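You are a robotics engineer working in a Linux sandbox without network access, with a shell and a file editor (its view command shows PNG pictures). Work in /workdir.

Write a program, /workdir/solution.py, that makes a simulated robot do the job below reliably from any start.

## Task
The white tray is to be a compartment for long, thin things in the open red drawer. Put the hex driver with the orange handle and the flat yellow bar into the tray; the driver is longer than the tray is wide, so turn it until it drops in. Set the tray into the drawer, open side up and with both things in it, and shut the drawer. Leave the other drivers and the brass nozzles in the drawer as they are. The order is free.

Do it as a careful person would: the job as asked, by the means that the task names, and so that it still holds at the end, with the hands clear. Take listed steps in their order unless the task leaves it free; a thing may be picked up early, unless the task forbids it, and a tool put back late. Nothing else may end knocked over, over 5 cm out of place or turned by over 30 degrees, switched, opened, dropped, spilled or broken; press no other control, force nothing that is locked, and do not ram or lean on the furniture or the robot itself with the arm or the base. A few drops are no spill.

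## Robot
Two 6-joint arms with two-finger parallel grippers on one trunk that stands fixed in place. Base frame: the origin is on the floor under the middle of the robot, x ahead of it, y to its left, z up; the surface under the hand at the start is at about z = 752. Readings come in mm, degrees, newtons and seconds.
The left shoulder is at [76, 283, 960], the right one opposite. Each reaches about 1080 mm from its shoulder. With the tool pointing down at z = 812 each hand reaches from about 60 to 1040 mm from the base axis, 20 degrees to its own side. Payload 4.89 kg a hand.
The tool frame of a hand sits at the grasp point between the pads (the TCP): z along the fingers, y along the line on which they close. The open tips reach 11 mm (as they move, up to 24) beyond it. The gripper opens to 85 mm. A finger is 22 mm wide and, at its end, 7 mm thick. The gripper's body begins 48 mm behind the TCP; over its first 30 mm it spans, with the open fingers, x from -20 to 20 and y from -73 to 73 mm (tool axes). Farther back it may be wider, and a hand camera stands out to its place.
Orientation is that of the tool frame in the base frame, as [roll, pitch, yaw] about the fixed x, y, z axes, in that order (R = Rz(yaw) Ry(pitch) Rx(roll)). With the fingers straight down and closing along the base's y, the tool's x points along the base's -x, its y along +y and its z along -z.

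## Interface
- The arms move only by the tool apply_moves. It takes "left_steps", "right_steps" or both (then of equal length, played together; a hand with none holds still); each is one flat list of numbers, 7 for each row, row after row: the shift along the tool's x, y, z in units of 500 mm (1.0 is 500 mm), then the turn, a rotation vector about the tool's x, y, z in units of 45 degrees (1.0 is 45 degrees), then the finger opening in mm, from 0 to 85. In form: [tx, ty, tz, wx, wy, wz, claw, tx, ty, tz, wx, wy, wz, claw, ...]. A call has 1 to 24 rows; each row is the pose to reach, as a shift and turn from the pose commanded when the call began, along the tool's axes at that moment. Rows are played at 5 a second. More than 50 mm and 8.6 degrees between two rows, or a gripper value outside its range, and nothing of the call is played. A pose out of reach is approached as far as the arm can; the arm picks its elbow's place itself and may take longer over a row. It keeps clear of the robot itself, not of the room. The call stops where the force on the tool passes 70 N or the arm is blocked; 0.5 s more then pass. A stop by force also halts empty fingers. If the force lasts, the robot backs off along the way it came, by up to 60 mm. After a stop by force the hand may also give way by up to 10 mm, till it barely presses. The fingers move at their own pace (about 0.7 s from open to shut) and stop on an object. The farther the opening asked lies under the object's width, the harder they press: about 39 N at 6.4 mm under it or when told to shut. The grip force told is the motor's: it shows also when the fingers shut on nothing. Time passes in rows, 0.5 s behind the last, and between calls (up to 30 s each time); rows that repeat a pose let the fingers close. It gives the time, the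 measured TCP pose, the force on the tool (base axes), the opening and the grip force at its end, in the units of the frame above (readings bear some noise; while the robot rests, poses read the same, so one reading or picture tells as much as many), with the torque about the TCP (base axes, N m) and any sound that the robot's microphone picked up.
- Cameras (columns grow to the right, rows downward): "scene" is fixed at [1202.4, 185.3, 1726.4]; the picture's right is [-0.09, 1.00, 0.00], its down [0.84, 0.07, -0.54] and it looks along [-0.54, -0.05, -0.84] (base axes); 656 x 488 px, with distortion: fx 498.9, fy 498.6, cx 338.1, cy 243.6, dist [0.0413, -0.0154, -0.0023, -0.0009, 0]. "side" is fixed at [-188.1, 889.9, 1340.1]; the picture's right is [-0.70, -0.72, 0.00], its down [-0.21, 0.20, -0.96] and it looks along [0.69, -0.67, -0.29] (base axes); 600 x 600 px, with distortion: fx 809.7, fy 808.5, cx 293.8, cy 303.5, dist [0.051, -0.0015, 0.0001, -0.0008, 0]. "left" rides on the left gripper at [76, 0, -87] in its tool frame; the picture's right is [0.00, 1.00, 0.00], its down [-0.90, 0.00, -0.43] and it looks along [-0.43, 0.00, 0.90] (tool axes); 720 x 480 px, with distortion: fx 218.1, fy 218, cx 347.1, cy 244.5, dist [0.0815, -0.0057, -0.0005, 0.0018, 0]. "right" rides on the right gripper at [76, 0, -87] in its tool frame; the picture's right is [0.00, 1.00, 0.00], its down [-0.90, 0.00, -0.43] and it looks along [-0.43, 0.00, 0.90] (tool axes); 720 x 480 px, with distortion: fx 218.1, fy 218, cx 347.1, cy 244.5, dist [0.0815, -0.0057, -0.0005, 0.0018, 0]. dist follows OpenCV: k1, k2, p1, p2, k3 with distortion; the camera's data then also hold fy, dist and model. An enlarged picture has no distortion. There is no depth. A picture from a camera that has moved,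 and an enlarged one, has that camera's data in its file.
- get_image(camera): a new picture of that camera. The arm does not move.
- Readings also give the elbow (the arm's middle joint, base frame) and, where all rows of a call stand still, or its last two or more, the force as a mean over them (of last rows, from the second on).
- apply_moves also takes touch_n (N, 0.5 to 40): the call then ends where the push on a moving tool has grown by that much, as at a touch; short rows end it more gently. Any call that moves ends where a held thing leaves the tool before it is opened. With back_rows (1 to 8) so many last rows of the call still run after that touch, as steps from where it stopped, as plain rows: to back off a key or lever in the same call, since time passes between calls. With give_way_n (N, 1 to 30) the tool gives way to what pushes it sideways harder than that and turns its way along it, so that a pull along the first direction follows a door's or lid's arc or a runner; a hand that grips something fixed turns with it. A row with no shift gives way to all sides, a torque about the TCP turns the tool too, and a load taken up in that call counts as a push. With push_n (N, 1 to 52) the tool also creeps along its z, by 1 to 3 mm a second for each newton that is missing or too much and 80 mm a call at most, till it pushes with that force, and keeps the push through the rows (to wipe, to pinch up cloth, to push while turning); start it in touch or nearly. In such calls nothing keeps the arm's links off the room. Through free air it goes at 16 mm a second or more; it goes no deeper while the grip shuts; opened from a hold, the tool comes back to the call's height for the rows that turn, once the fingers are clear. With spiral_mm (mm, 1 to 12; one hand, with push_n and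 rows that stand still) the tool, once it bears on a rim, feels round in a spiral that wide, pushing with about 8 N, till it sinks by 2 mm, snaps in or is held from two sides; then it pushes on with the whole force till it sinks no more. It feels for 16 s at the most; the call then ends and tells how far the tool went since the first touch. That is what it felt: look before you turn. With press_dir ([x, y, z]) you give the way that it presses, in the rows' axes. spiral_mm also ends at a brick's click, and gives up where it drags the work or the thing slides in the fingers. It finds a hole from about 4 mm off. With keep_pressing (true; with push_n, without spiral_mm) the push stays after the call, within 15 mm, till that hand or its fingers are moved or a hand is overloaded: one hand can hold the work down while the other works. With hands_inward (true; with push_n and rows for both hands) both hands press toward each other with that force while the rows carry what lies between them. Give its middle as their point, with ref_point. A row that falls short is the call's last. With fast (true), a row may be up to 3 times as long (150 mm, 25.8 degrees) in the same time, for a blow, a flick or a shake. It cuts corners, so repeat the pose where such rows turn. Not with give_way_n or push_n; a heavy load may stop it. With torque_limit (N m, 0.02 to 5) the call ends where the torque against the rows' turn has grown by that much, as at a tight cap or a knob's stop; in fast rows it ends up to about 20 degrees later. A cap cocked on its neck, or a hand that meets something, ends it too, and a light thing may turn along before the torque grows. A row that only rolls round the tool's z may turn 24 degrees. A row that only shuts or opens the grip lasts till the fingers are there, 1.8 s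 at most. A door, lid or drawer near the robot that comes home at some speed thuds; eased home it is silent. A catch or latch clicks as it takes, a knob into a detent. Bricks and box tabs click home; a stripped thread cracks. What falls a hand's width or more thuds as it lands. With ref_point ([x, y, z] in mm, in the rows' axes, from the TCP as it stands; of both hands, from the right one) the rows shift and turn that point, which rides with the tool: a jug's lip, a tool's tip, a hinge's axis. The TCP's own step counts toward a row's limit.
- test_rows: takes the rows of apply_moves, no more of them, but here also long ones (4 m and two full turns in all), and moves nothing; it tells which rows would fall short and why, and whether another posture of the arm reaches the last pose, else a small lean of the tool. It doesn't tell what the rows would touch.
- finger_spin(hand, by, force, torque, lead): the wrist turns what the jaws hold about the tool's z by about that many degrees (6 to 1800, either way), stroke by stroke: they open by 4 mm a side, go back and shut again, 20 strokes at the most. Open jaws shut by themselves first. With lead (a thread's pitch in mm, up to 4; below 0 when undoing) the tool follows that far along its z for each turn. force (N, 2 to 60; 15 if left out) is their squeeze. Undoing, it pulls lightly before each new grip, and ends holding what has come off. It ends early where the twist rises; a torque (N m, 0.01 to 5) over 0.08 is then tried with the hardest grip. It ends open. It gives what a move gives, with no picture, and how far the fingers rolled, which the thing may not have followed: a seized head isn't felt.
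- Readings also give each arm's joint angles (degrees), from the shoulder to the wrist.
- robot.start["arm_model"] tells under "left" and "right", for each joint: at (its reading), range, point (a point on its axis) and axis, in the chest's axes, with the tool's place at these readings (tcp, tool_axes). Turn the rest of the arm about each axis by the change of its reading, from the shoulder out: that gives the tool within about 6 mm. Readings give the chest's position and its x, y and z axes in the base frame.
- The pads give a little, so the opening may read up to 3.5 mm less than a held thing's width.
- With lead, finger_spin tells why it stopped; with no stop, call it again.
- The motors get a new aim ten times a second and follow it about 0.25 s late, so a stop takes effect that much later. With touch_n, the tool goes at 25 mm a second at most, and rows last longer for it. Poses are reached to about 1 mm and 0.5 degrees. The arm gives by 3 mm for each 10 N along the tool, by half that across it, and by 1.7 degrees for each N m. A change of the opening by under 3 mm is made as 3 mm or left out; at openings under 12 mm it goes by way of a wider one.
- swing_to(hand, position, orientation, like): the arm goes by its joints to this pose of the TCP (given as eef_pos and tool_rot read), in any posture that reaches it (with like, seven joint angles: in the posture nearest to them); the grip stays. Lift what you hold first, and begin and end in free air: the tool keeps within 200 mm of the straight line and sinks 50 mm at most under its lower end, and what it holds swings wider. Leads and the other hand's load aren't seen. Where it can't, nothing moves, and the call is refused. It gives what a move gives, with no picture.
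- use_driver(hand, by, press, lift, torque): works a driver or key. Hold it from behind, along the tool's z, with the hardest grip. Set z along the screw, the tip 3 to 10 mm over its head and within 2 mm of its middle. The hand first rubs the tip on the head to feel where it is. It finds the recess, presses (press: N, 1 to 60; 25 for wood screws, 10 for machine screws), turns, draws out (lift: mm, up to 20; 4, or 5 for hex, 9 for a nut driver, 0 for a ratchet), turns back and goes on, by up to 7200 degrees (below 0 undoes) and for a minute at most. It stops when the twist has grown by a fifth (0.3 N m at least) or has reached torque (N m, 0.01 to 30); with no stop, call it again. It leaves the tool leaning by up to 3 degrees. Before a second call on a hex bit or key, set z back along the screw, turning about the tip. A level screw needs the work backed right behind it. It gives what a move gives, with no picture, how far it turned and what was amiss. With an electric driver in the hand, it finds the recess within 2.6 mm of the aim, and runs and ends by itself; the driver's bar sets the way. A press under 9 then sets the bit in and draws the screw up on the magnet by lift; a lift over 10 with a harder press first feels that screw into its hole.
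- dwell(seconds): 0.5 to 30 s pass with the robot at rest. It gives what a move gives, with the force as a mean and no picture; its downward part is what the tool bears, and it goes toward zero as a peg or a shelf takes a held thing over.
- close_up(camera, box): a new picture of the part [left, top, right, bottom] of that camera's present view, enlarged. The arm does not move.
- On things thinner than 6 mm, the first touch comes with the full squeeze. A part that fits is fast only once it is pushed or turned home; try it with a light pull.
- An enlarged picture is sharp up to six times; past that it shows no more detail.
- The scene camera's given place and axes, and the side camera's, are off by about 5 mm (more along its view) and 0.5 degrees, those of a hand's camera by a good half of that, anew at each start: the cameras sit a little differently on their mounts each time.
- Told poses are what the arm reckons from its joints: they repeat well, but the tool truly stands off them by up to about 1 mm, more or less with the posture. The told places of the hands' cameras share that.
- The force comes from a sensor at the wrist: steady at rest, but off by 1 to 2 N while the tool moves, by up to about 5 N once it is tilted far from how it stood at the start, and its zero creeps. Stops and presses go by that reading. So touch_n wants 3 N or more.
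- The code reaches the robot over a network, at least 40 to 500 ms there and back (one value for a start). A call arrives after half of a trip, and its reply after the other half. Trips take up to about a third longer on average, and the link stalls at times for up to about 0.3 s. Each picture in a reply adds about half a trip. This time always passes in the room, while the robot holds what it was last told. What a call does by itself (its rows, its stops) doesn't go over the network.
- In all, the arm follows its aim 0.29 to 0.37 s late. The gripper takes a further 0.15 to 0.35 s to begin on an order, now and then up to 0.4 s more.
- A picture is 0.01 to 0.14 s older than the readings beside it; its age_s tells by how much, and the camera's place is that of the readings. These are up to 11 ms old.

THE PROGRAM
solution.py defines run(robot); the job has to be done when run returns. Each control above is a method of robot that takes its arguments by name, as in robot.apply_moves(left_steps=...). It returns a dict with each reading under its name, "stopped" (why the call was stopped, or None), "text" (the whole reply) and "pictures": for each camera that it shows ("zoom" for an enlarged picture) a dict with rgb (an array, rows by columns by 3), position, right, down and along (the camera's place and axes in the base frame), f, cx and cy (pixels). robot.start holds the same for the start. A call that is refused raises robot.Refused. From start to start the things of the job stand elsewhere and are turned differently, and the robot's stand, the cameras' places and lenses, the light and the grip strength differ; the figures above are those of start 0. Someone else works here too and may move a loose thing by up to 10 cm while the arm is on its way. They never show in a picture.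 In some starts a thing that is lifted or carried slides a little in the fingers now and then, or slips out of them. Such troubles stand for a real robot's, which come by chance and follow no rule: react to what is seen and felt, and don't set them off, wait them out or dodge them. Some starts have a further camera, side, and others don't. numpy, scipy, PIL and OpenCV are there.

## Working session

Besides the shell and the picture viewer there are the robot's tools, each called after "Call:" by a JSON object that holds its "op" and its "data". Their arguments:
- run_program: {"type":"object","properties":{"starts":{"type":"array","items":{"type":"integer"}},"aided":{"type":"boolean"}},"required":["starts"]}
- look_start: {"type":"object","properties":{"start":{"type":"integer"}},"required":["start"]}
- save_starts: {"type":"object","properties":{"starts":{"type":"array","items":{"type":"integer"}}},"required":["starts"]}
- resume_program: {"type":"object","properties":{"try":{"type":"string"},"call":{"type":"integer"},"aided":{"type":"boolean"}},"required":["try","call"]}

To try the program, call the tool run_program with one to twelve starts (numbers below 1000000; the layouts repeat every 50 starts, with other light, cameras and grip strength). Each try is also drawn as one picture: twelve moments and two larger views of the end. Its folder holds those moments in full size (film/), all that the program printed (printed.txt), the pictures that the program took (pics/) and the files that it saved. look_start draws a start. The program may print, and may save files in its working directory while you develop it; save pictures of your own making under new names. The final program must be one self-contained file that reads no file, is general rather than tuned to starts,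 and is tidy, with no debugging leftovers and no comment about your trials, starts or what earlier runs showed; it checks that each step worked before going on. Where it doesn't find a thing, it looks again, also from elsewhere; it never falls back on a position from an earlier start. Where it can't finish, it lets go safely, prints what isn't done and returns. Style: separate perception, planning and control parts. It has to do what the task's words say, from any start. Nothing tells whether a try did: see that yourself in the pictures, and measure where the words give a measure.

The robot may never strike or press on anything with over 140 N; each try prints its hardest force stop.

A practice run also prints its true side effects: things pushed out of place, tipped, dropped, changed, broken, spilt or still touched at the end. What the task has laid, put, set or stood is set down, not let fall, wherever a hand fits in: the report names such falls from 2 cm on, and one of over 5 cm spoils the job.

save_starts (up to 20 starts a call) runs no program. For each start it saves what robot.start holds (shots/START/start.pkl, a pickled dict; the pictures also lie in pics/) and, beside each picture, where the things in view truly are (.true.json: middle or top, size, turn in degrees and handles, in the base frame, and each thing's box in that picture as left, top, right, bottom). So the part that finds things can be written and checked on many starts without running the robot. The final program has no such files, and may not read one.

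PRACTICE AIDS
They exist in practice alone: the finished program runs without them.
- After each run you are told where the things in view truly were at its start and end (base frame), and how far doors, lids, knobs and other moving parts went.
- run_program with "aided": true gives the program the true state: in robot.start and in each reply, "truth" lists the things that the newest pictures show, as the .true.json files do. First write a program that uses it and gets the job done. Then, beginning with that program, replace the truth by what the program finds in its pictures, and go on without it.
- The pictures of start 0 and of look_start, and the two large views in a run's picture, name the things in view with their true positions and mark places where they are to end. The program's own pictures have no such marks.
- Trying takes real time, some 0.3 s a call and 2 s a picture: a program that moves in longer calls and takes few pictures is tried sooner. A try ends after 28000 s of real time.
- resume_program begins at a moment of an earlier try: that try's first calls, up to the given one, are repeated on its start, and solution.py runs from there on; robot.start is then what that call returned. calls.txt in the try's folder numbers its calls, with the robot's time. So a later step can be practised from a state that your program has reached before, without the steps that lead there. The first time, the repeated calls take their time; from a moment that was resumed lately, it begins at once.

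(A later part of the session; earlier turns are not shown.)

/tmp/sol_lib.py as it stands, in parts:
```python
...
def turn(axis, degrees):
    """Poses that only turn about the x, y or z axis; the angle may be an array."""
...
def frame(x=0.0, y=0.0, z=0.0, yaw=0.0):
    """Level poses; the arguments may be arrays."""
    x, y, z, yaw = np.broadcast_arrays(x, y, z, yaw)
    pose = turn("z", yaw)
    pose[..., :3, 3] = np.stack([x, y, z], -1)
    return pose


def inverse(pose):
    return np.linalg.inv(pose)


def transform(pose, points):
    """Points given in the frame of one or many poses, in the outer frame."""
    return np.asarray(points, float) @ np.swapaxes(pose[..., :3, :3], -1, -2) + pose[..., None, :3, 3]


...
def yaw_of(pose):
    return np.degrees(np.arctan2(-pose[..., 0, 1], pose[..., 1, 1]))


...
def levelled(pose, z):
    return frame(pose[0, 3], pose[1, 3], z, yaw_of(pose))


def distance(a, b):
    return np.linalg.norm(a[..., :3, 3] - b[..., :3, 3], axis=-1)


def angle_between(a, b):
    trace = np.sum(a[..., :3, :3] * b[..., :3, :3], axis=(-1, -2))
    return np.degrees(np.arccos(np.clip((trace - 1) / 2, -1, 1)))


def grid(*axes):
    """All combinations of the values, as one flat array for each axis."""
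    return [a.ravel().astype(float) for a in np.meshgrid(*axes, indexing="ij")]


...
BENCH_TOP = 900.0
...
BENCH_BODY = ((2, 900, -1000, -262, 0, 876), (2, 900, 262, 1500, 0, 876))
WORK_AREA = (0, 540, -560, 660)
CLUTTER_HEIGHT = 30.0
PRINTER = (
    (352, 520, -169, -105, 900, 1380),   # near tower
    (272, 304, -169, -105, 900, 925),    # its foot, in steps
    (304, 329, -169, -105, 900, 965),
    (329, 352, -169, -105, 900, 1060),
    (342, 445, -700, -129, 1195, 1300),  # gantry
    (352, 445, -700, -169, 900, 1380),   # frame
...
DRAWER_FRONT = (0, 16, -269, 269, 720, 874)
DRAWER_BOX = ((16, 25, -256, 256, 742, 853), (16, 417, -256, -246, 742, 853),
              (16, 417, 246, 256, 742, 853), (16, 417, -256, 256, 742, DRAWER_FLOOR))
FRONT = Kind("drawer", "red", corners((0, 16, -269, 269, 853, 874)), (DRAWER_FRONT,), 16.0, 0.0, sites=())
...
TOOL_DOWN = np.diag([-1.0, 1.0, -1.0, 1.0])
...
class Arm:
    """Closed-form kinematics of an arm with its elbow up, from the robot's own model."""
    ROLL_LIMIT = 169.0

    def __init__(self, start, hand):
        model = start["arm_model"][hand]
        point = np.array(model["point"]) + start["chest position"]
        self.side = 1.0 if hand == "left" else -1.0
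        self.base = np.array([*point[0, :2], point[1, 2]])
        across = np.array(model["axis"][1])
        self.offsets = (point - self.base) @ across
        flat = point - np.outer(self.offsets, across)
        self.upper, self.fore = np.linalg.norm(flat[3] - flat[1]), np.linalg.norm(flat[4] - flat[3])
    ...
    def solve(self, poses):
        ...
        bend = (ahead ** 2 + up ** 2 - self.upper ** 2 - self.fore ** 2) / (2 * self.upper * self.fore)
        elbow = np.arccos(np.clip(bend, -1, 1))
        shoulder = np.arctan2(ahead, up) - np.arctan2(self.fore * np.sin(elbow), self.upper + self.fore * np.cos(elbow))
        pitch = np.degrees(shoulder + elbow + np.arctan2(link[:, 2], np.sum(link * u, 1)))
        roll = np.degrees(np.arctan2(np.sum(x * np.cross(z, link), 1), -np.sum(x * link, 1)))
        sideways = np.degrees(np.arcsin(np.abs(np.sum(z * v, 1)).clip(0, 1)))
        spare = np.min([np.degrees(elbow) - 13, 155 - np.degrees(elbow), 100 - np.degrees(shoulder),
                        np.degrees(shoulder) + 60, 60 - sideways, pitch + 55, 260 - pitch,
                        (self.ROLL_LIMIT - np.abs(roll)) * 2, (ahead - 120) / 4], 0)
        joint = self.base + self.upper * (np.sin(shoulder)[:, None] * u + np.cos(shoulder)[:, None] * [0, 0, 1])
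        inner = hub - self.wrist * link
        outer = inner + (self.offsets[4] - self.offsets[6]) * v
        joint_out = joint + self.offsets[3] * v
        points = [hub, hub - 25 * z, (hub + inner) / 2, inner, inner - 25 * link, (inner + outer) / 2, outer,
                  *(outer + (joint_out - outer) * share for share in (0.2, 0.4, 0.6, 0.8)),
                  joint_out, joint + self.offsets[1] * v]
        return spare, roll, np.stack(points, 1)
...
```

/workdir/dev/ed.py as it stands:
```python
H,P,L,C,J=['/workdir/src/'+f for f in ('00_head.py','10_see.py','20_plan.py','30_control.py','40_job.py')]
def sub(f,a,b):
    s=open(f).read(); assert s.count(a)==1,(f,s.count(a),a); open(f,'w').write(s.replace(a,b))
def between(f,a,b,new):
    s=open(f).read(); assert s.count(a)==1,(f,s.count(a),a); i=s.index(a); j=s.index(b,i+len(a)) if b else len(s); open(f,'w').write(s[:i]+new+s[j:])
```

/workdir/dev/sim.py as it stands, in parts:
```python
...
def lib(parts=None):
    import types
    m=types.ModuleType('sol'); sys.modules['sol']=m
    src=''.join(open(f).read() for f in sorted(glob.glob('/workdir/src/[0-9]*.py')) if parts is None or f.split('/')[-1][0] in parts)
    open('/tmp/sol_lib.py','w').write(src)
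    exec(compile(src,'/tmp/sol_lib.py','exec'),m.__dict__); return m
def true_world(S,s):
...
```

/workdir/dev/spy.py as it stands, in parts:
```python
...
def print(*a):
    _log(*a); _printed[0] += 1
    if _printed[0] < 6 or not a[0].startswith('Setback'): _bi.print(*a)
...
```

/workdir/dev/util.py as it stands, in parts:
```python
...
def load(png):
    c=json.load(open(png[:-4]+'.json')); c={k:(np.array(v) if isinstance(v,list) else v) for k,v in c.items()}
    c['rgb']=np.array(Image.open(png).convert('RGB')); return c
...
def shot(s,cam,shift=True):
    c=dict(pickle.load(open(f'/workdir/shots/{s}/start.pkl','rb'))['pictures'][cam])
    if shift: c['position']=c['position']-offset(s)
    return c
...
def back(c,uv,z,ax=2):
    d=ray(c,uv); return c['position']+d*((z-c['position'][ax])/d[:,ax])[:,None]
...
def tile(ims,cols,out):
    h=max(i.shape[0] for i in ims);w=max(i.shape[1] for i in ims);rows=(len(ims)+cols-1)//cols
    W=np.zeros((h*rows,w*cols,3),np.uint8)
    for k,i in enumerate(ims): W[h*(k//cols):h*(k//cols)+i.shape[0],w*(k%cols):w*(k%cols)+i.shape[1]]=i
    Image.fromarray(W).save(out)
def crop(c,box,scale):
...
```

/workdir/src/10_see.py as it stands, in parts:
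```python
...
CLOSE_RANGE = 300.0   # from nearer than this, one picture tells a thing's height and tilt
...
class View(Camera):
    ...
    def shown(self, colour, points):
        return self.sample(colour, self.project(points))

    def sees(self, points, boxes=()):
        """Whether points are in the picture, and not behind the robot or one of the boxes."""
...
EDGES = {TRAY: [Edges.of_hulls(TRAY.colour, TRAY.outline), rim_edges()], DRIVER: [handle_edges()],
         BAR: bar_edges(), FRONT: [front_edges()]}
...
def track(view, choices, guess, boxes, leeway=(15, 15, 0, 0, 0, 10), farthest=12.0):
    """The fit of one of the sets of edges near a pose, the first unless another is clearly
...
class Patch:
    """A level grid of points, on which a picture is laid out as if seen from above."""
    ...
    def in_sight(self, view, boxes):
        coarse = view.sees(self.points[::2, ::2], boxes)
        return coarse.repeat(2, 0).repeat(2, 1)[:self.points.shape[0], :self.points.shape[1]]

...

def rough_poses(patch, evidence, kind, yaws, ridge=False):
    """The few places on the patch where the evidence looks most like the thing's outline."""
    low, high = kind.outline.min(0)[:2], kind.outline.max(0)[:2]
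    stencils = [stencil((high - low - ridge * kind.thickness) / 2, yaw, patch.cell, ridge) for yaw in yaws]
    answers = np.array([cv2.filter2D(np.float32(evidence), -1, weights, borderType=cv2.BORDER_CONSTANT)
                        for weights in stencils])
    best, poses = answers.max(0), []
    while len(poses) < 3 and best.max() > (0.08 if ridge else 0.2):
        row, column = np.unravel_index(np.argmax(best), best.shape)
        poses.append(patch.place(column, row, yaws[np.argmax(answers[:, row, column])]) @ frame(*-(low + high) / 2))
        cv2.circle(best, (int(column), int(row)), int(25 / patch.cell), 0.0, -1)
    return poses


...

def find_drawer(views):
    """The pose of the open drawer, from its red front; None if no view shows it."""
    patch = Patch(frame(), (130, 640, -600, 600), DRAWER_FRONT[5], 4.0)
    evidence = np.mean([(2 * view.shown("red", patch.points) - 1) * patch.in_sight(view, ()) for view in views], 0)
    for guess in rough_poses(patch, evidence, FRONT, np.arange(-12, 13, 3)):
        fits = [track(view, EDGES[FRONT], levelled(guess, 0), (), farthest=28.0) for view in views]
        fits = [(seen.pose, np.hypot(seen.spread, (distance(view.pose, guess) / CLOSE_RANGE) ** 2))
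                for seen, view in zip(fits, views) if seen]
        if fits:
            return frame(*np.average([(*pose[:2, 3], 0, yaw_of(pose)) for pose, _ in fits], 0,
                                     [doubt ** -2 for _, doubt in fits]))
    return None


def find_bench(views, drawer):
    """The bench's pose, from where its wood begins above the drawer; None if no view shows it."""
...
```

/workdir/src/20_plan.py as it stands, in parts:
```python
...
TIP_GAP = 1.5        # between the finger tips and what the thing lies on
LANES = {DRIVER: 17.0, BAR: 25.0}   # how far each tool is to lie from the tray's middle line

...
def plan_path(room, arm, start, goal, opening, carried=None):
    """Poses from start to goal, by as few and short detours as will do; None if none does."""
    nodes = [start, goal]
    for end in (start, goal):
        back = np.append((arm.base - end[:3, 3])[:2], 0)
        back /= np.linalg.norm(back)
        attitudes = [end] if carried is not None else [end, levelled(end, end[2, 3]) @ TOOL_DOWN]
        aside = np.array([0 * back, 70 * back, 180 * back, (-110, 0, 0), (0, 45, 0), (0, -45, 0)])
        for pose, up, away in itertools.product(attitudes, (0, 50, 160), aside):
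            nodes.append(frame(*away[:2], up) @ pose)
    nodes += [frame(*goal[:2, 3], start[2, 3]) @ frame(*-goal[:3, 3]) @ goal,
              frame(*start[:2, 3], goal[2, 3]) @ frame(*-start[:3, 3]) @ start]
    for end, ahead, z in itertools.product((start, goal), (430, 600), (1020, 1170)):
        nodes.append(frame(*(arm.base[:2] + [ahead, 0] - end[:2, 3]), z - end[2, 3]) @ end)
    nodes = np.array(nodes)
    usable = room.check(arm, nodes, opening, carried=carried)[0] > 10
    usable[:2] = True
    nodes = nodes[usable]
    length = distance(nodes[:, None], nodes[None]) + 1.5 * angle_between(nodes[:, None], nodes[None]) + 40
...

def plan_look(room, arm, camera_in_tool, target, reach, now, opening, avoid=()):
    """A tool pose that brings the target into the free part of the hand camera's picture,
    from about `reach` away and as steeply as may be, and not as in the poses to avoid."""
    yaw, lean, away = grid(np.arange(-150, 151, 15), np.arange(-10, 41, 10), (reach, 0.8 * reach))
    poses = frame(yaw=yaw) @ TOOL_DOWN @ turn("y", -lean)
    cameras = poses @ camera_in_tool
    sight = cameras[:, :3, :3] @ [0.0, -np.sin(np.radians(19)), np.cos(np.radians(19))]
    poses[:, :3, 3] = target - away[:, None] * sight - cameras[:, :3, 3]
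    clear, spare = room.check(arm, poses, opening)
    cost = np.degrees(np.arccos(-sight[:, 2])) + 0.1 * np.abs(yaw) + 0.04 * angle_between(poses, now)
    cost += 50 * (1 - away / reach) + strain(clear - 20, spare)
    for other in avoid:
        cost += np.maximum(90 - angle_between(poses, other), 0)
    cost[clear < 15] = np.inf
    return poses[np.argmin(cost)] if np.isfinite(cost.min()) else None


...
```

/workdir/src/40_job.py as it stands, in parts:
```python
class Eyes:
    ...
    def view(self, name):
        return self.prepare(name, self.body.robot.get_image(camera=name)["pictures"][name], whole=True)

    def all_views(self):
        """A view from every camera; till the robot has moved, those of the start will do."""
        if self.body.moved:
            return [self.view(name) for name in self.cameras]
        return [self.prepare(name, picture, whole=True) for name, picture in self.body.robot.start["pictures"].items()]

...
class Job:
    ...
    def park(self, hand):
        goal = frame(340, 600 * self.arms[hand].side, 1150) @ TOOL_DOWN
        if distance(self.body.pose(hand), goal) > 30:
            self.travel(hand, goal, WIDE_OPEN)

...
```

View /tmp/s43.png

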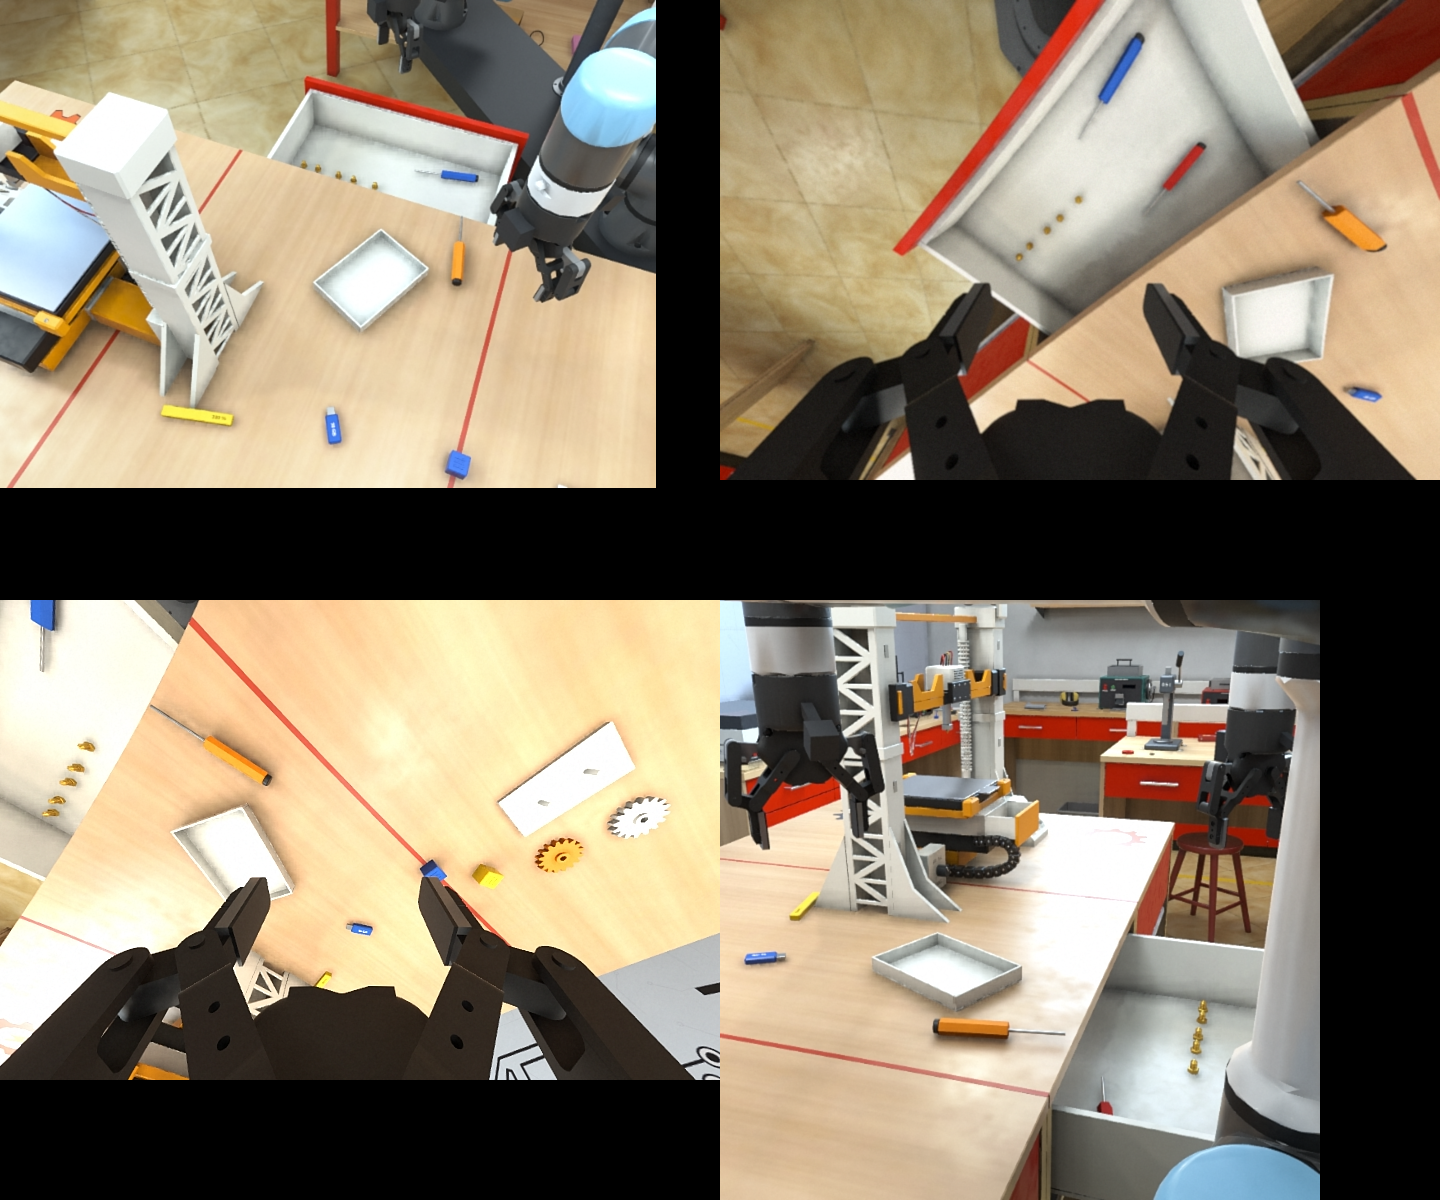

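```bash
cd /workdir/dev; export PYTHONPATH=.:$PYTHONPATH; cat > t46.py <<'E'
from sim import *
from util import *
S=lib('0')
def cam(s,c):
    d=shot(s,c,False); B=S.inverse(true_world(S,s).bench)
    d['position']=S.transform(B,[d['position']])[0]
    for k in ('right','down','along'): d[k]=B[:3,:3]@np.array(d[k])
    return d
if __name__=='__main__':
    for s in range(50):
        st=pickle.load(open(f'/workdir/shots/{s}/start.pkl','rb'))
        print(s,*[f"{c} {cam(s,c)['position'].round(0)}" for c in ('scene','side') if c in st['pictures']])
    a=cam(43,'scene'); b=cam(43,'side')
    tile([crop(a,(40,80,300,440),3),crop(b,(40,0,300,360),3)],2,'/tmp/a.png')
E
python t46.py | awk 'NR%3==2'
```

```text
1 scene [-177.  772. 1542.] side [-737. 1088. 1222.]
4 scene [ 443. -276. 1648.] side [-707. -872. 1469.]
7 scene [ 648.  559. 1638.] side [-618. -590. 1155.]
10 scene [ 954. 1041. 1983.] side [-598.  743. 1158.]
13 scene [-419.  639. 1812.] side [-716. -898. 1363.]
16 scene [ 556.  493. 1655.] side [-834. 1001. 1234.]
19 scene [ 693. -106. 1962.] side [-591. -620. 1155.]
22 scene [ 532.  399. 1645.] side [-657. -526. 1213.]
25 scene [-797. 1096. 1746.] side [-860. -836. 1296.]
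28 scene [ 615.  604. 1588.] side [-580. -524. 1373.]
31 scene [ 553.  330. 1535.] side [-559. -634. 1210.]
34 scene [ 502.  474. 1524.] side [-783.  918. 1368.]
37 scene [ 517.  542. 1546.] side [-596.  625. 1200.]
40 scene [ 392.  552. 1495.] side [-756. -928. 1288.]
43 scene [ 683.  188. 1742.] side [-155.  885. 1336.]
46 scene [ -725. -1237.  1757.] side [-822. 1251. 1618.]
49 scene [ 601.  -54. 1646.] side [-104. -817. 1254.]
```

View /tmp/a.png

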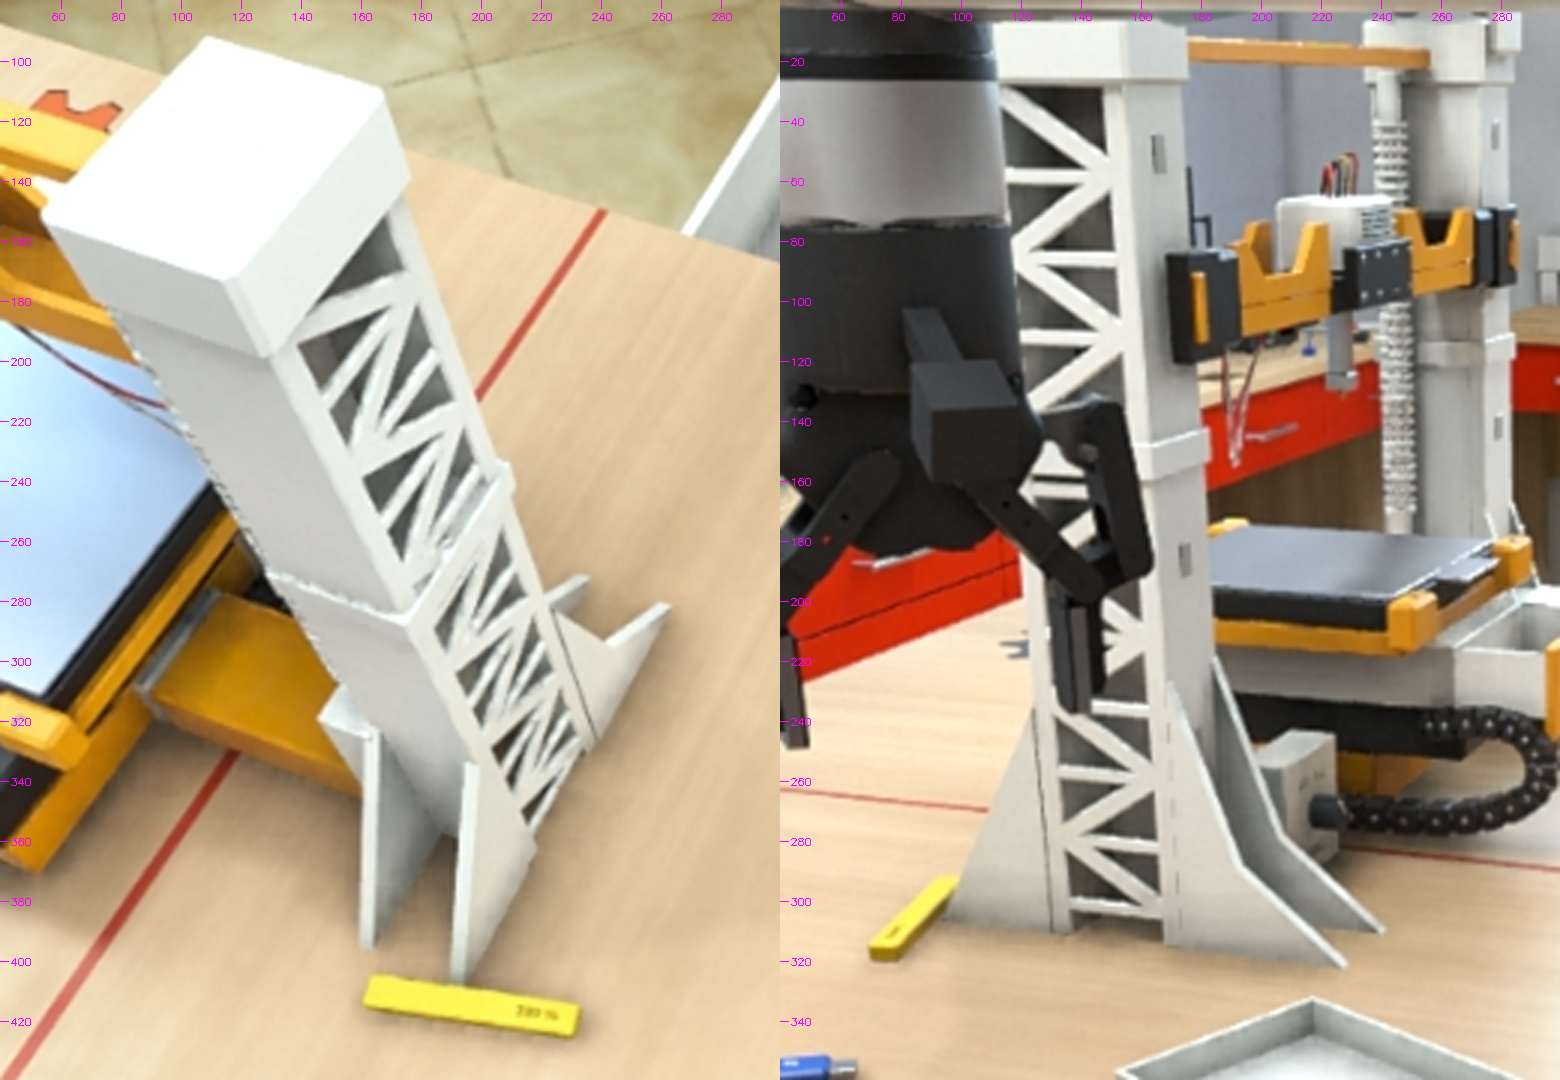

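```bash
cd /workdir/dev; export PYTHONPATH=.:$PYTHONPATH; python - <<'E'
from t46 import *
np.set_printoptions(suppress=True,precision=0)
a=cam(43,'scene'); b=cam(43,'side')
A=lambda x,y:(40+x/3-.33,80+y/3-.33); B=lambda x,y:(40+(x-780)/3-.33,y/3-.33)
print('scene floor',back(a,[A(458,982),A(368,948),A(533,848),A(665,606),A(583,578),A(596,738),A(368,990),A(577,1020),A(445,830)],900))
print('side floor',back(b,[B(943,922),B(1053,932),B(1180,942),B(1345,966),B(1383,932),B(883,958)],900))
print('side on plane y=-108',back(b,[B(1035,703),B(1172,683),B(1240,868),B(1155,18),B(1155,78),B(1150,470)],-108,1))
print('scene on plane y=-108',back(a,[A(472,765),A(230,280),A(382,90),A(270,355),A(410,622),A(510,470),A(608,645)],-108,1))
print('scene top',back(a,[A(230,280),A(382,90),A(210,38),A(42,215)],1372))
print(tri((a,A(382,90)),(b,B(1155,18))),tri((a,A(472,765)),(b,B(1035,703))))
E
```

```text
scene floor [[ 526. -117.  900.]
 [ 527. -170.  900.]
 [ 447. -117.  900.]
 [ 284. -117.  900.]
 [ 285. -172.  900.]
 [ 376. -116.  900.]
 [ 546. -158.  900.]
 [ 521.  -51.  900.]
 [ 456. -167.  900.]]
side floor [[ 512.  -94.  900.]
 [ 447.  -99.  900.]
 [ 373. -107.  900.]
 [ 275. -103.  900.]
 [ 274. -155.  900.]
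 [ 513.  -38.  900.]]
side on plane y=-108 [[ 451. -108. 1028.]
 [ 369. -108. 1045.]
 [ 336. -108.  947.]
 [ 355. -108. 1363.]
 [ 357. -108. 1337.]
 [ 374. -108. 1155.]]
scene on plane y=-108 [[ 464. -108. 1050.]
 [ 460. -108. 1382.]
 [ 376. -108. 1384.]
 [ 460. -108. 1347.]
 [ 459. -108. 1176.]
 [ 379. -108. 1175.]
 [ 352. -108.  975.]]
scene top [[ 454. -116. 1372.]
 [ 366. -118. 1372.]
 [ 366. -183. 1372.]
 [ 453. -184. 1372.]]
(array([ 361., -123., 1364.]), [array([0., 2.]), array([ 1., -1.])]) (array([ 456., -118., 1025.]), [array([0., 0.]), array([ 0., -0.])])
```

```bash
cd /workdir/dev; export PYTHONPATH=.:$PYTHONPATH; python - <<'E'
from ed import *
sub(H,'''    (352, 520, -169, -105, 900, 1380),   # near tower
    (272, 304, -169, -105, 900, 925),    # its foot, in steps
    (304, 329, -169, -105, 900, 965),
    (329, 352, -169, -105, 900, 1060),
''','''    (352, 450, -169, -105, 900, 1380),   # near tower
    (272, 304, -169, -105, 900, 925),    # its front foot, in steps
    (304, 329, -169, -105, 900, 965),
    (329, 352, -169, -105, 900, 1060),
    (450, 472, -169, -105, 900, 1025),   # its rear foot
    (472, 492, -169, -105, 900, 985),
    (492, 506, -169, -105, 900, 948),
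    (506, 518, -169, -105, 900, 922),
''')
sub(H,"WORK_AREA = (0, 540, -560, 660)","WORK_AREA = (0, 660, -560, 660)")
sub(H,'''                        (self.ROLL_LIMIT - np.abs(roll)) * 2, (ahead - 120) / 4], 0)''','''                        (self.ROLL_LIMIT - np.abs(roll)) * 2, (ahead - 120) / 4,
                        self.SWING_LIMIT + self.side * np.degrees(heading)], 0)''')
sub(H,'''    ROLL_LIMIT = 169.0
''','''    ROLL_LIMIT = 169.0
    SWING_LIMIT = 72.0   # across the front, toward the other arm
''')
between(P,"def find_drawer(views):","        fits = [track(view, EDGES[FRONT]",'''def find_drawer(views):
    """The pose of the open drawer, from its red front with the pale inside behind it; None
    if no view shows it."""
    def paleness(pose):
        points = transform(pose, np.stack(grid((45, 90, 135), np.arange(-200, 201, 25), DRAWER_BOX[0][5]), 1)[None])
        return max(np.mean(view.shown("grey", points) * view.sees(points)) for view in views)

    patch = Patch(frame(), (-150, 850, -900, 900), DRAWER_FRONT[5], 4.0)
    evidence = np.mean([(2 * view.shown("red", patch.points) - 1) * patch.in_sight(view, ()) for view in views], 0)
    for front in rough_poses(patch, evidence, FRONT, np.arange(0, 180, 3)):
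        guess = max(levelled(front, 0), levelled(front, 0) @ frame(FRONT.thickness, yaw=180), key=paleness)
        if paleness(guess) < 0.3:
            continue
''')
sub(P,"track(view, EDGES[FRONT], levelled(guess, 0), (), farthest=28.0)","track(view, EDGES[FRONT], guess, (), farthest=28.0)")
sub(P,"np.hypot(seen.spread, (distance(view.pose, guess) / CLOSE_RANGE) ** 2)","np.hypot(seen.spread, (distance(view.pose, front) / CLOSE_RANGE) ** 2)")
sub(L,'''        back = np.append((arm.base - end[:3, 3])[:2], 0)
        back /= np.linalg.norm(back)
''','''        back = np.degrees(np.arctan2(*(arm.base - end[:3, 3])[1::-1]))
''')
sub(L,'''        aside = np.array([0 * back, 70 * back, 180 * back, (-110, 0, 0), (0, 45, 0), (0, -45, 0)])
        for pose, up, away in itertools.product(attitudes, (0, 50, 160), aside):
            nodes.append(frame(*away[:2], up) @ pose)
''','''        for pose, up, (away, bearing) in itertools.product(attitudes, (0, 50, 160), RETREATS):
            nodes.append(frame(*transform(turn("z", back + bearing), [(away, 0, up)])[0]) @ pose)
''')
sub(L,'''LANES = {''','''RETREATS = ((0, 0), (70, 0), (180, 0), (110, 30), (110, -30), (45, 90), (45, -90))   # and bearings from the shoulder's
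LANES = {''')
sub(J,'''        goal = frame(340, 600 * self.arms[hand].side, 1150) @ TOOL_DOWN
        if''','''        goal = parking_pose(self.world, self.arms[hand])
        if''')
sub(L,'''def plan_look(''','''def parking_pose(world, arm):
    """Out to the side, and swung farther back if the bench runs along that side."""
    swing = 0.0 if world.bench is None else max(arm.side * yaw_of(world.bench), 0.0)
    return frame(*arm.base[:2], 1150, arm.side * swing) @ frame(265, 315 * arm.side) @ TOOL_DOWN


def plan_look(''')
E
cat > t47.py <<'E'
from sim import *
import glob
S=lib(); np.set_printoptions(suppress=True,precision=1)
class R: pass
for s in map(int,sys.argv[1:]) if sys.argv[1:] else range(50):
    r=R(); r.start=pickle.load(open(f'/workdir/shots/{s}/start.pkl','rb')); j=S.Job(r); views=j.eyes.all_views(); t=time.time()
    w=true_world(S,s); d=S.find_drawer(views); t=time.time()-t; b=None if d is None else S.find_bench(views,d)
    def pale(pose):
        points=S.transform(pose,np.stack(S.grid((45,90,135),np.arange(-200,201,25),853),1)[None]); return np.array([np.mean(v.shown('grey',points)*v.sees(points)) for v in views])*10
    singles=[S.find_drawer([v]) for v in views]
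    print(s,None if d is None else ((d-w.drawer)[:2,3],round(float(S.yaw_of(d)-S.yaw_of(w.drawer)),1)),None if b is None else (b-w.bench)[:2,3],f'{t:.1f}s',pale(w.drawer),pale(w.drawer@S.frame(16,yaw=180)),['-' if x is None else int(S.distance(x,w.drawer)+S.angle_between(x,w.drawer)) for x in singles])
E
python t47.py
```

```text
0 (array([-0.1,  2.4]), -0.0) [-0.1  2.3] 0.5s [9.5 9.4 7.6 6.7] [0.  1.1 0.  3.7] [6, 4, 2, '-']
1 (array([-1.2, -0.8]), 0.2) [0.8 0.4] 0.4s [9.8 8.8 8.9 6.6] [0. 0. 0. 0.] [8, '-', 1, '-']
2 (array([-0.8, -0.7]), 0.1) [ 2.2 -0.2] 0.5s [ 9.9  9.6  9.7 10. ] [1.2 0.  1.1 0. ] [7, 2, 2, '-']
3 (array([ 0.2, -0.3]), -0.2) [ 2.2 -1.2] 0.4s [ 9.8 10.   9.6  9.7] [0.9 0.7 0.  0.4] [8, '-', 0, 8]
4 (array([-1.2, -1.6]), -0.1) [-1.2 -2. ] 0.4s [ 8.3 10.   3.9  9.9] [0.  1.4 0.  0. ] [16, 2, '-', 5]
5 (array([-2.8, -3.1]), -0.0) [-0.8 -3.2] 0.5s [ 9.5 10.  10.   9.2] [0.  0.5 0.7 0. ] [9, 4, 3, 3]
6 (array([-1.6, -2.2]), 0.2) [-1.6 -1.2] 0.4s [ 9.3  9.2 10.   6.6] [0.1 0.  1.2 0.1] [10, '-', 1, '-']
7 (array([ 0.7, -1.9]), -0.4) [11.7 -3.9] 0.4s [7.8 8.5 2.8 5.9] [0.  0.3 0.  0. ] [20, 3, '-', 9]
8 (array([ 282.2, -582.6]), -0.1) None 0.4s [9.3 4.5 8.8 9.6] [0.  0.  0.  0.1] [21, 647, '-', '-']
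9 (array([ 1.1, -0.7]), -0.2) [ 0.1 -1.6] 0.4s [10.   9.2  5.9  5.6] [0. 0. 0. 0.] ['-', 649, '-', 11]
10 (array([0.6, 1.6]), -0.0) [-1.4  1.4] 0.5s [9.9 9.6 9.2 6.6] [0.  1.3 1.5 0.1] [7, 3, 0, '-']
11 (array([-1.5,  1.1]), 0.1) [-2.5  1.5] 0.4s [ 8.6  4.2 10.   6.3] [0.2 0.  1.4 0. ] ['-', '-', 1, 6]
12 (array([ 1.8, -1.9]), -0.2) [ 3.8 -2.8] 0.4s [10.  10.   8.7  9.2] [0.  1.3 1.5 1.2] [15, 5, 14, 14]
13 (array([-3.6, -4.3]), 0.2) [-4.6 -3. ] 0.4s [ 9.1 10.   1.8  9.7] [4.3 0.6 0.  0. ] [3, 5, '-', 5]
14 (array([-2.3, -2.9]), -0.3) [ 6.7 -4.5] 0.4s [ 9.9 10.   7.1  9.6] [0.  1.6 0.  0. ] [10, 3, '-', 7]
15 (array([-1.5, -0.9]), 0.0) [-1.5 -0.8] 0.4s [8.2 3.5 7.9 9.8] [0.4 0.  0.  1.9] [10, '-', '-', 5]
16 (array([-0.4, -2.3]), -0.3) [ 0.6 -3.7] 0.5s [ 9.4 10.  10.   6.4] [0.  1.7 1.4 2.3] [34, 5, 1, '-']
17 (array([-1.5, -1.2]), -0.0) [-0.5 -1.4] 0.5s [ 9.6 10.   9.3  9.9] [1.4 0.7 0.  0.1] [11, 3, 1, '-']
18 (array([-0.6, -1.3]), -0.0) [-1.6 -1.5] 0.5s [9.7 9.9 9.8 9.8] [0.  0.6 0.8 1. ] [10, '-', 1, '-']
19 (array([-2.2, -1.1]), -0.0) [-1.2 -1.1] 0.5s [9.1 9.8 8.6 9.2] [0.  0.6 0.  0. ] [20, 3, 3, 4]
20 (array([ -2.8, -14.9]), 0.4) [  1.2 -12.9] 0.5s [9.6 6.4 5.5 9.4] [3.2 0.  0.  1.4] [15, 645, '-', '-']
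21 (array([-0.7,  5.6]), -0.1) [-2.7  5.3] 0.5s [10.   9.2  9.1  9.4] [0.  1.6 1.6 0. ] [4, 9, 1, 5]
22 (array([-2.1, -1.2]), 0.3) [-1.1  0.5] 0.5s [9.4 9.9 7.6 6.6] [0.  0.3 0.  0.2] [30, 3, '-', 7]
23 (array([-0.3,  4.9]), 0.1) [0.7 5.2] 0.4s [10.   6.8  9.6  6.1] [0.  0.  0.6 0. ] [10, '-', 5, 4]
24 (array([-1.6, -1.7]), -0.4) [ 3.4 -4. ] 0.5s [10.   9.6  9.6  9.1] [1.8 0.5 0.  0.8] [5, 2, '-', 664]
25 (array([-2.1, -3.6]), -0.2) [ 3.9 -4.7] 0.5s [ 9.9 10.   9.4  5.9] [1.3 0.4 1.7 0. ] [8, 2, 7, 10]
26 (array([-8.1,  9. ]), 0.2) [-1.1  9.9] 0.4s [7.7 6.4 8.6 6.2] [0.  0.  0.  1.8] [32, '-', '-', 14]
27 (array([ 1.7, -0. ]), -0.0) [11.7 -0.3] 0.5s [10.  10.   4.9  6.1] [0.  0.9 0.  0. ] [16, 1, '-', '-']
28 (array([-0.6,  0.2]), 0.1) [-0.6  0.7] 0.4s [6.9 8.7 8.5 9.9] [0.8 0.  0.4 1.1] [20, 2, 2, 2]
29 (array([-3. ,  0.1]), 0.3) [-2.   1.4] 0.4s [9.8 9.6 8.1 9. ] [0.  0.  0.  0.1] [6, 648, '-', '-']
30 (array([-0.4, -1.4]), -0.1) [ 2.6 -1.9] 0.4s [ 9.2 10.   9.4  7.3] [0.  1.5 0.4 0. ] ['-', 4, 3, 2]
31 (array([-0. ,  0.5]), -0.0) [2.  0.4] 0.4s [ 9.6 10.   8.6 10. ] [0.  0.6 0.  0. ] [11, 0, '-', 10]
32 (array([-5.1, -7.5]), -0.1) [-1.1 -8.1] 0.4s [8.5 3.8 5.3 9.3] [0.  0.  0.  0.1] [20, 647, '-', '-']
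33 (array([-2. , -3.5]), 0.1) [ 0.  -3.2] 0.4s [10.   9.9  7.8  9.8] [0.  1.5 1.2 0. ] [7, 5, 1, 6]
34 (array([-1.1, -1. ]), 0.1) [-1.1 -0.4] 0.4s [8.6 8.2 9.  7.1] [0.  0.  0.2 1. ] [13, 3, 2, '-']
35 None None 0.4s [9.3 8.7 5.  9. ] [1.6 0.  0.  4.6] [15, '-', '-', '-']
36 (array([-1.7,  1.6]), 0.1) [1.3 2. ] 0.4s [ 9.9  8.8 10.   9.9] [0.  0.  0.9 0. ] [17, 646, 3, 6]
37 (array([-0.9, -0.5]), -0.0) [-0.9 -0.7] 0.5s [9.7 9.2 9.6 6.6] [0.2 0.  0.  0. ] [22, 650, 3, '-']
38 (array([-1.5, -1.4]), -0.0) [ 0.5 -1.6] 0.4s [ 5.9 10.   9.8  9.1] [0.  0.2 0.9 0.4] [9, 2, 2, '-']
39 (array([-2.2, -0.1]), 0.0) [-2.2 -0.1] 0.5s [10.  10.   9.6  9.8] [0.  0.6 0.  0. ] [7, 3, 1, 14]
40 (array([-5. ,  1.3]), -0.1) [-2.   0.6] 0.4s [9.6 4.5 9.6 6.1] [1.2 0.  0.  1.6] [16, '-', '-', '-']
41 (array([-0.9, -3.8]), 0.1) [ 1.1 -3.3] 0.4s [8.9 9.2 8.4 5.9] [0.  0.5 0.  0. ] [21, 4, '-', 8]
42 (array([-1.2, -3.5]), -0.0) [ 0.8 -3.6] 0.4s [10.  10.  10.   9.6] [0.  0.4 0.5 0. ] [6, 7, 1, 3]
43 (array([ 5.9, -4.9]), -0.4) [ 7.4 -6.4] 0.4s [10.   8.8  0.4  9.8] [2.  0.4 0.  0. ] [10, 8, '-', '-']
44 (array([-1.5, -1.5]), 0.1) [-0.5 -0.9] 0.4s [ 9.2  9.5 10.   9.2] [0.6 1.2 1.2 0. ] ['-', 5, 2, 7]
45 (array([-0.1, -2.4]), -0.0) [ 2.9 -2.6] 0.4s [10.  10.   9.8  5.9] [0.  0.6 0.6 1.9] [2, 3, 1, '-']
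46 (array([ 0.6, -0.2]), 0.0) [-0.4 -0.1] 0.4s [ 9.1 10.   9.8  8. ] [0.  0.7 0.3 0.3] ['-', 3, 2, '-']
47 (array([-1.7, -4.2]), -0.2) [-0.7 -5.4] 0.4s [ 9.5 10.   8.8  5.9] [0.6 0.6 0.  0.8] [20, 4, '-', '-']
48 (array([-1.9, -4.4]), 0.1) [-0.9 -3.6] 0.5s [9.6 9.9 8.5 8.1] [0.  0.7 0.3 0.6] [21, 4, 3, '-']
49 (array([ 0. , -2.3]), 0.0) [ 0.  -2.1] 0.4s [10.   9.8  8.4  9.5] [0.  0.3 0.3 0. ] [8, 3, 1, 6]
```

```bash
cd /workdir/dev; export PYTHONPATH=.:$PYTHONPATH; python - <<'E'
from ed import *
between(P,"    def paleness(pose):","        fits = [track(view, EDGES[FRONT]",'''    def open_behind(pose):
        points = transform(pose, np.stack(grid((45, 90, 135), np.arange(-200, 201, 25), DRAWER_BOX[0][5]), 1)[None])
        pale = np.concatenate([view.shown("grey", points)[view.sees(points)] for view in views])
        return len(pale) > 20 and pale.mean() > 0.65

    patch = Patch(frame(), (-150, 850, -900, 900), DRAWER_FRONT[5], 4.0)
    evidence = np.mean([(2 * view.shown("red", patch.points) - 1) * patch.in_sight(view, ()) for view in views], 0)
    guesses = [levelled(front, 0) @ way for front in rough_poses(patch, evidence, FRONT, np.arange(0, 180, 3), count=40)
               for way in (frame(), frame(FRONT.thickness, yaw=180))]
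    for guess in itertools.islice(filter(open_behind, guesses), 3):
''')
sub(P,"(distance(view.pose, front) / CLOSE_RANGE) ** 2)","(distance(view.pose, guess @ frame(z=BENCH_TOP)) / CLOSE_RANGE) ** 2)")
sub(P,"def rough_poses(patch, evidence, kind, yaws, ridge=False):","def rough_poses(patch, evidence, kind, yaws, ridge=False, count=3):")
sub(P,"while len(poses) < 3 and","while len(poses) < count and")
sub('t47.py',"return np.array([np.mean(v.shown('grey',points)*v.sees(points)) for v in views])*10","return round(float(np.concatenate([v.shown('grey',points)[v.sees(points)] for v in views]).mean()),2)")
sub('t47.py',"pale(w.drawer),","pale(w.drawer),pale(w.drawer@S.frame(282,-582)),pale(w.drawer@S.frame(282,582)),")
E
python t47.py 2>&1 | grep -v -i warn
```

```text
0 (array([-0.1,  2.5]), -0.0) [-0.1  2.3] 0.4s 0.88 0.07 0.0 0.16 [6, 4, 2, '-']
1 (array([-1.3, -0.8]), 0.2) [0.7 0.4] 0.4s 0.88 0.22 0.02 0.0 [8, 2, 1, 7]
2 (array([-0.8, -0.7]), 0.1) [ 2.2 -0.2] 0.4s 0.98 0.28 0.0 0.1 [7, 2, 2, '-']
3 (array([ 0.2, -0.3]), -0.2) [ 2.2 -1.2] 0.4s 0.98 0.45 0.0 0.09 [8, '-', 0, 8]
4 (array([-1.2, -1.7]), -0.1) [-2.2 -2.1] 0.4s 0.91 0.24 0.0 0.05 [16, 2, '-', 5]
5 (array([-2.8, -3.2]), -0.0) [-0.8 -3.2] 0.4s 0.97 0.25 0.01 0.04 [9, 4, 3, 3]
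6 (array([-1.7, -2.1]), 0.2) [-1.7 -1.1] 0.4s 0.89 0.17 0.0 0.06 [10, 4, 1, 7]
7 (array([ 0.7, -2. ]), -0.4) [11.7 -4. ] 0.4s 0.76 0.03 0.0 0.01 [20, 3, '-', 9]
8 (array([-11.3,   2.3]), 0.2) [-2.3  3.3] 0.5s 0.94 0.45 0.0 0.0 [21, 672, '-', '-']
9 (array([ 1. , -0.8]), -0.2) [ 0.  -1.8] 0.4s 0.85 0.37 0.0 0.0 ['-', 2, '-', 11]
10 (array([0.5, 1.6]), -0.0) [-1.5  1.4] 0.4s 0.88 0.19 0.0 0.08 [7, 3, 0, 8]
11 (array([-1.5,  1.1]), 0.1) [-2.5  1.4] 0.4s 0.85 0.41 0.0 0.06 ['-', '-', 1, 7]
12 (array([ 1.8, -2. ]), -0.2) [ 3.8 -2.9] 0.4s 0.95 0.27 0.04 0.12 [15, 5, 14, 14]
13 (array([-3.6, -4.3]), 0.2) [-4.6 -3. ] 0.4s 0.96 0.16 0.0 0.23 [3, 5, '-', 5]
14 (array([-2.3, -2.9]), -0.3) [ 6.7 -4.5] 0.4s 0.98 0.03 0.0 0.06 [10, 3, 6, 7]
15 (array([-1.5, -1. ]), 0.0) [-1.5 -0.8] 0.4s 0.91 0.53 0.0 0.15 [10, 813, '-', 5]
16 (array([-0.4, -2.3]), -0.3) [ 0.6 -3.7] 0.4s 0.9 0.34 0.0 0.17 [34, 5, 1, 15]
17 (array([-1.5, -1.3]), -0.0) [-0.5 -1.4] 0.4s 0.97 0.42 0.0 0.1 [11, 3, 1, 2]
18 (array([-0.6, -1.3]), -0.0) [-1.6 -1.5] 0.4s 0.99 0.3 0.0 0.09 [10, '-', 1, 3]
19 (array([-2.2, -1.1]), -0.0) [-1.2 -1.2] 0.4s 0.94 0.33 0.03 0.03 [20, 3, 3, 4]
20 (array([ -2.8, -14.9]), 0.4) [  1.2 -12.9] 0.4s 0.95 0.35 0.0 0.26 [15, '-', '-', '-']
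21 (array([-0.7,  5.6]), -0.1) [-2.7  5.3] 0.4s 0.94 0.47 0.0 0.09 [4, 9, 1, 5]
22 (array([-2.2, -1.2]), 0.3) [-1.2  0.5] 0.4s 0.88 0.44 0.01 0.03 [30, 3, '-', 7]
23 (array([-0.3,  4.9]), 0.1) [0.7 5.2] 0.4s 0.87 0.24 0.0 0.03 [10, '-', 5, 4]
24 (array([-1.6, -1.7]), -0.4) [ 3.4 -4. ] 0.4s 0.96 0.55 0.04 0.17 [5, 2, '-', 3]
25 (array([-2.1, -3.7]), -0.2) [ 3.9 -4.7] 0.4s 0.88 0.16 0.0 0.11 [8, 2, 7, 9]
26 (array([-8.3,  8.9]), 0.2) [-1.3  9.8] 0.4s 0.77 0.25 0.0 0.11 [32, '-', 0, 14]
27 (array([ 1.6, -0. ]), -0.0) [11.6 -0.3] 0.4s 0.83 0.12 0.0 0.03 [16, 1, 1, 7]
28 (array([-0.6,  0.2]), 0.1) [-0.6  0.7] 0.4s 0.85 0.28 0.0 0.12 [20, 2, 2, 2]
29 (array([-3.,  0.]), 0.2) [-2.   1.3] 0.4s 0.92 0.24 0.0 0.01 [6, '-', '-', 6]
30 (array([-0.4, -1.4]), -0.1) [ 2.6 -1.9] 0.4s 0.93 0.03 0.01 0.07 ['-', 4, 3, 2]
31 (array([-0.1,  0.4]), -0.0) [1.9 0.3] 0.4s 0.98 0.01 0.0 0.03 [11, 0, '-', 10]
32 (array([-5.1, -7.5]), -0.1) [-1.1 -8.1] 0.4s 0.89 0.15 0.0 0.01 [20, '-', '-', 9]
33 (array([-2. , -3.5]), 0.1) [-0.  -3.2] 0.4s 0.94 0.34 0.0 0.09 [7, 5, 1, 6]
34 (array([-1.1, -0.9]), 0.1) [-1.1 -0.4] 0.4s 0.83 0.15 0.0 0.06 [13, 3, 2, 9]
35 None None 0.4s 0.9 0.33 0.0 0.36 [15, '-', '-', 5]
36 (array([-1.8,  1.7]), 0.1) [1.2 2. ] 0.4s 0.98 0.4 0.0 0.04 [17, '-', 3, 6]
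37 (array([-0.9, -0.5]), -0.0) [-0.9 -0.7] 0.4s 0.88 0.49 0.0 0.01 [22, 650, 3, '-']
38 (array([-1.5, -1.4]), -0.0) [ 0.5 -1.6] 0.4s 0.97 0.18 0.0 0.05 [9, 2, 2, 5]
39 (array([-2.2, -0.1]), 0.0) [-2.2 -0.1] 0.4s 0.99 0.14 0.0 0.03 [7, 3, 1, 14]
40 (array([-5. ,  1.2]), -0.1) [-2.   0.6] 0.4s 0.86 0.3 0.0 0.14 [16, '-', 5, '-']
41 (array([-0.9, -3.9]), 0.1) [ 1.1 -3.4] 0.4s 0.84 0.15 0.01 0.02 [21, 4, '-', 8]
42 (array([-1.3, -3.5]), -0.0) [ 0.7 -3.7] 0.4s 0.99 0.12 0.0 0.03 [6, 7, 1, 3]
43 (array([ 5.9, -4.9]), -0.4) [ 7.4 -6.4] 0.4s 0.96 0.82 0.0 0.14 [10, 8, '-', '-']
44 (array([-1.5, -1.4]), 0.1) [-0.5 -0.9] 0.4s 0.97 0.45 0.0 0.11 ['-', 5, 2, 7]
45 (array([-0.1, -2.5]), -0.0) [ 2.9 -2.6] 0.4s 0.89 0.1 0.0 0.12 [2, 3, 1, 14]
46 (array([ 0.6, -0.2]), 0.0) [-0.4 -0.1] 0.5s 0.93 0.08 0.0 0.04 ['-', 3, 2, 26]
47 (array([-1.7, -4.2]), -0.2) [-0.7 -5.4] 0.4s 0.87 0.14 0.0 0.09 [20, 4, '-', 15]
48 (array([-1.9, -4.4]), 0.2) [-0.9 -3.6] 0.4s 0.93 0.17 0.0 0.07 [21, 4, 3, 5]
49 (array([ 0. , -2.4]), 0.0) [ 0.  -2.1] 0.4s 0.99 0.07 0.0 0.03 [8, 3, 1, 6]
```

```bash
cd /workdir/dev; export PYTHONPATH=.:$PYTHONPATH; cat > t48.py <<'E'
from sim import *
from util import tile
import cv2
S=lib(); np.set_printoptions(suppress=True,precision=1)
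class R: pass
ims=[]
for s in (35,8):
    r=R(); r.start=pickle.load(open(f'/workdir/shots/{s}/start.pkl','rb')); j=S.Job(r); views=j.eyes.all_views(); w=true_world(S,s)
    patch=S.Patch(S.frame(),(-150,850,-900,900),874,4.0)
    E=[(2*v.shown('red',patch.points)-1)*patch.in_sight(v,()) for v in views]; E.append(np.mean(E,0))
    ims+=[np.uint8(np.repeat((e*127+128)[...,None],3,2)) for e in E]
    print(w.drawer[:2,3],[(*p[:2,3].round().tolist(),round(float(S.yaw_of(p)))) for p in S.rough_poses(patch,E[-1],S.FRONT,np.arange(0,180,3),count=8)])
tile(ims,5,'/tmp/a.png')
E
python t48.py; head -8 ../runs/023_start35/calls.txt
```

```text
[ 278. -133.] [(558.0, 420.0, 0), (558.0, 392.0, 0)]
[328. -83.] [(610.0, -644.0, 0), (606.0, -620.0, 0), (610.0, -672.0, 0), (610.0, -596.0, 0), (610.0, -700.0, 0), (606.0, -572.0, 0), (610.0, -728.0, 0), (606.0, -544.0, 0)]
1 2.3 s apply_moves
2 4.1 s apply_moves
3 4.3 s get_image
4 4.5 s get_image
5 4.8 s get_image
6 5.1 s get_image
7 8.5 s apply_moves
8 10.3 s apply_moves
```

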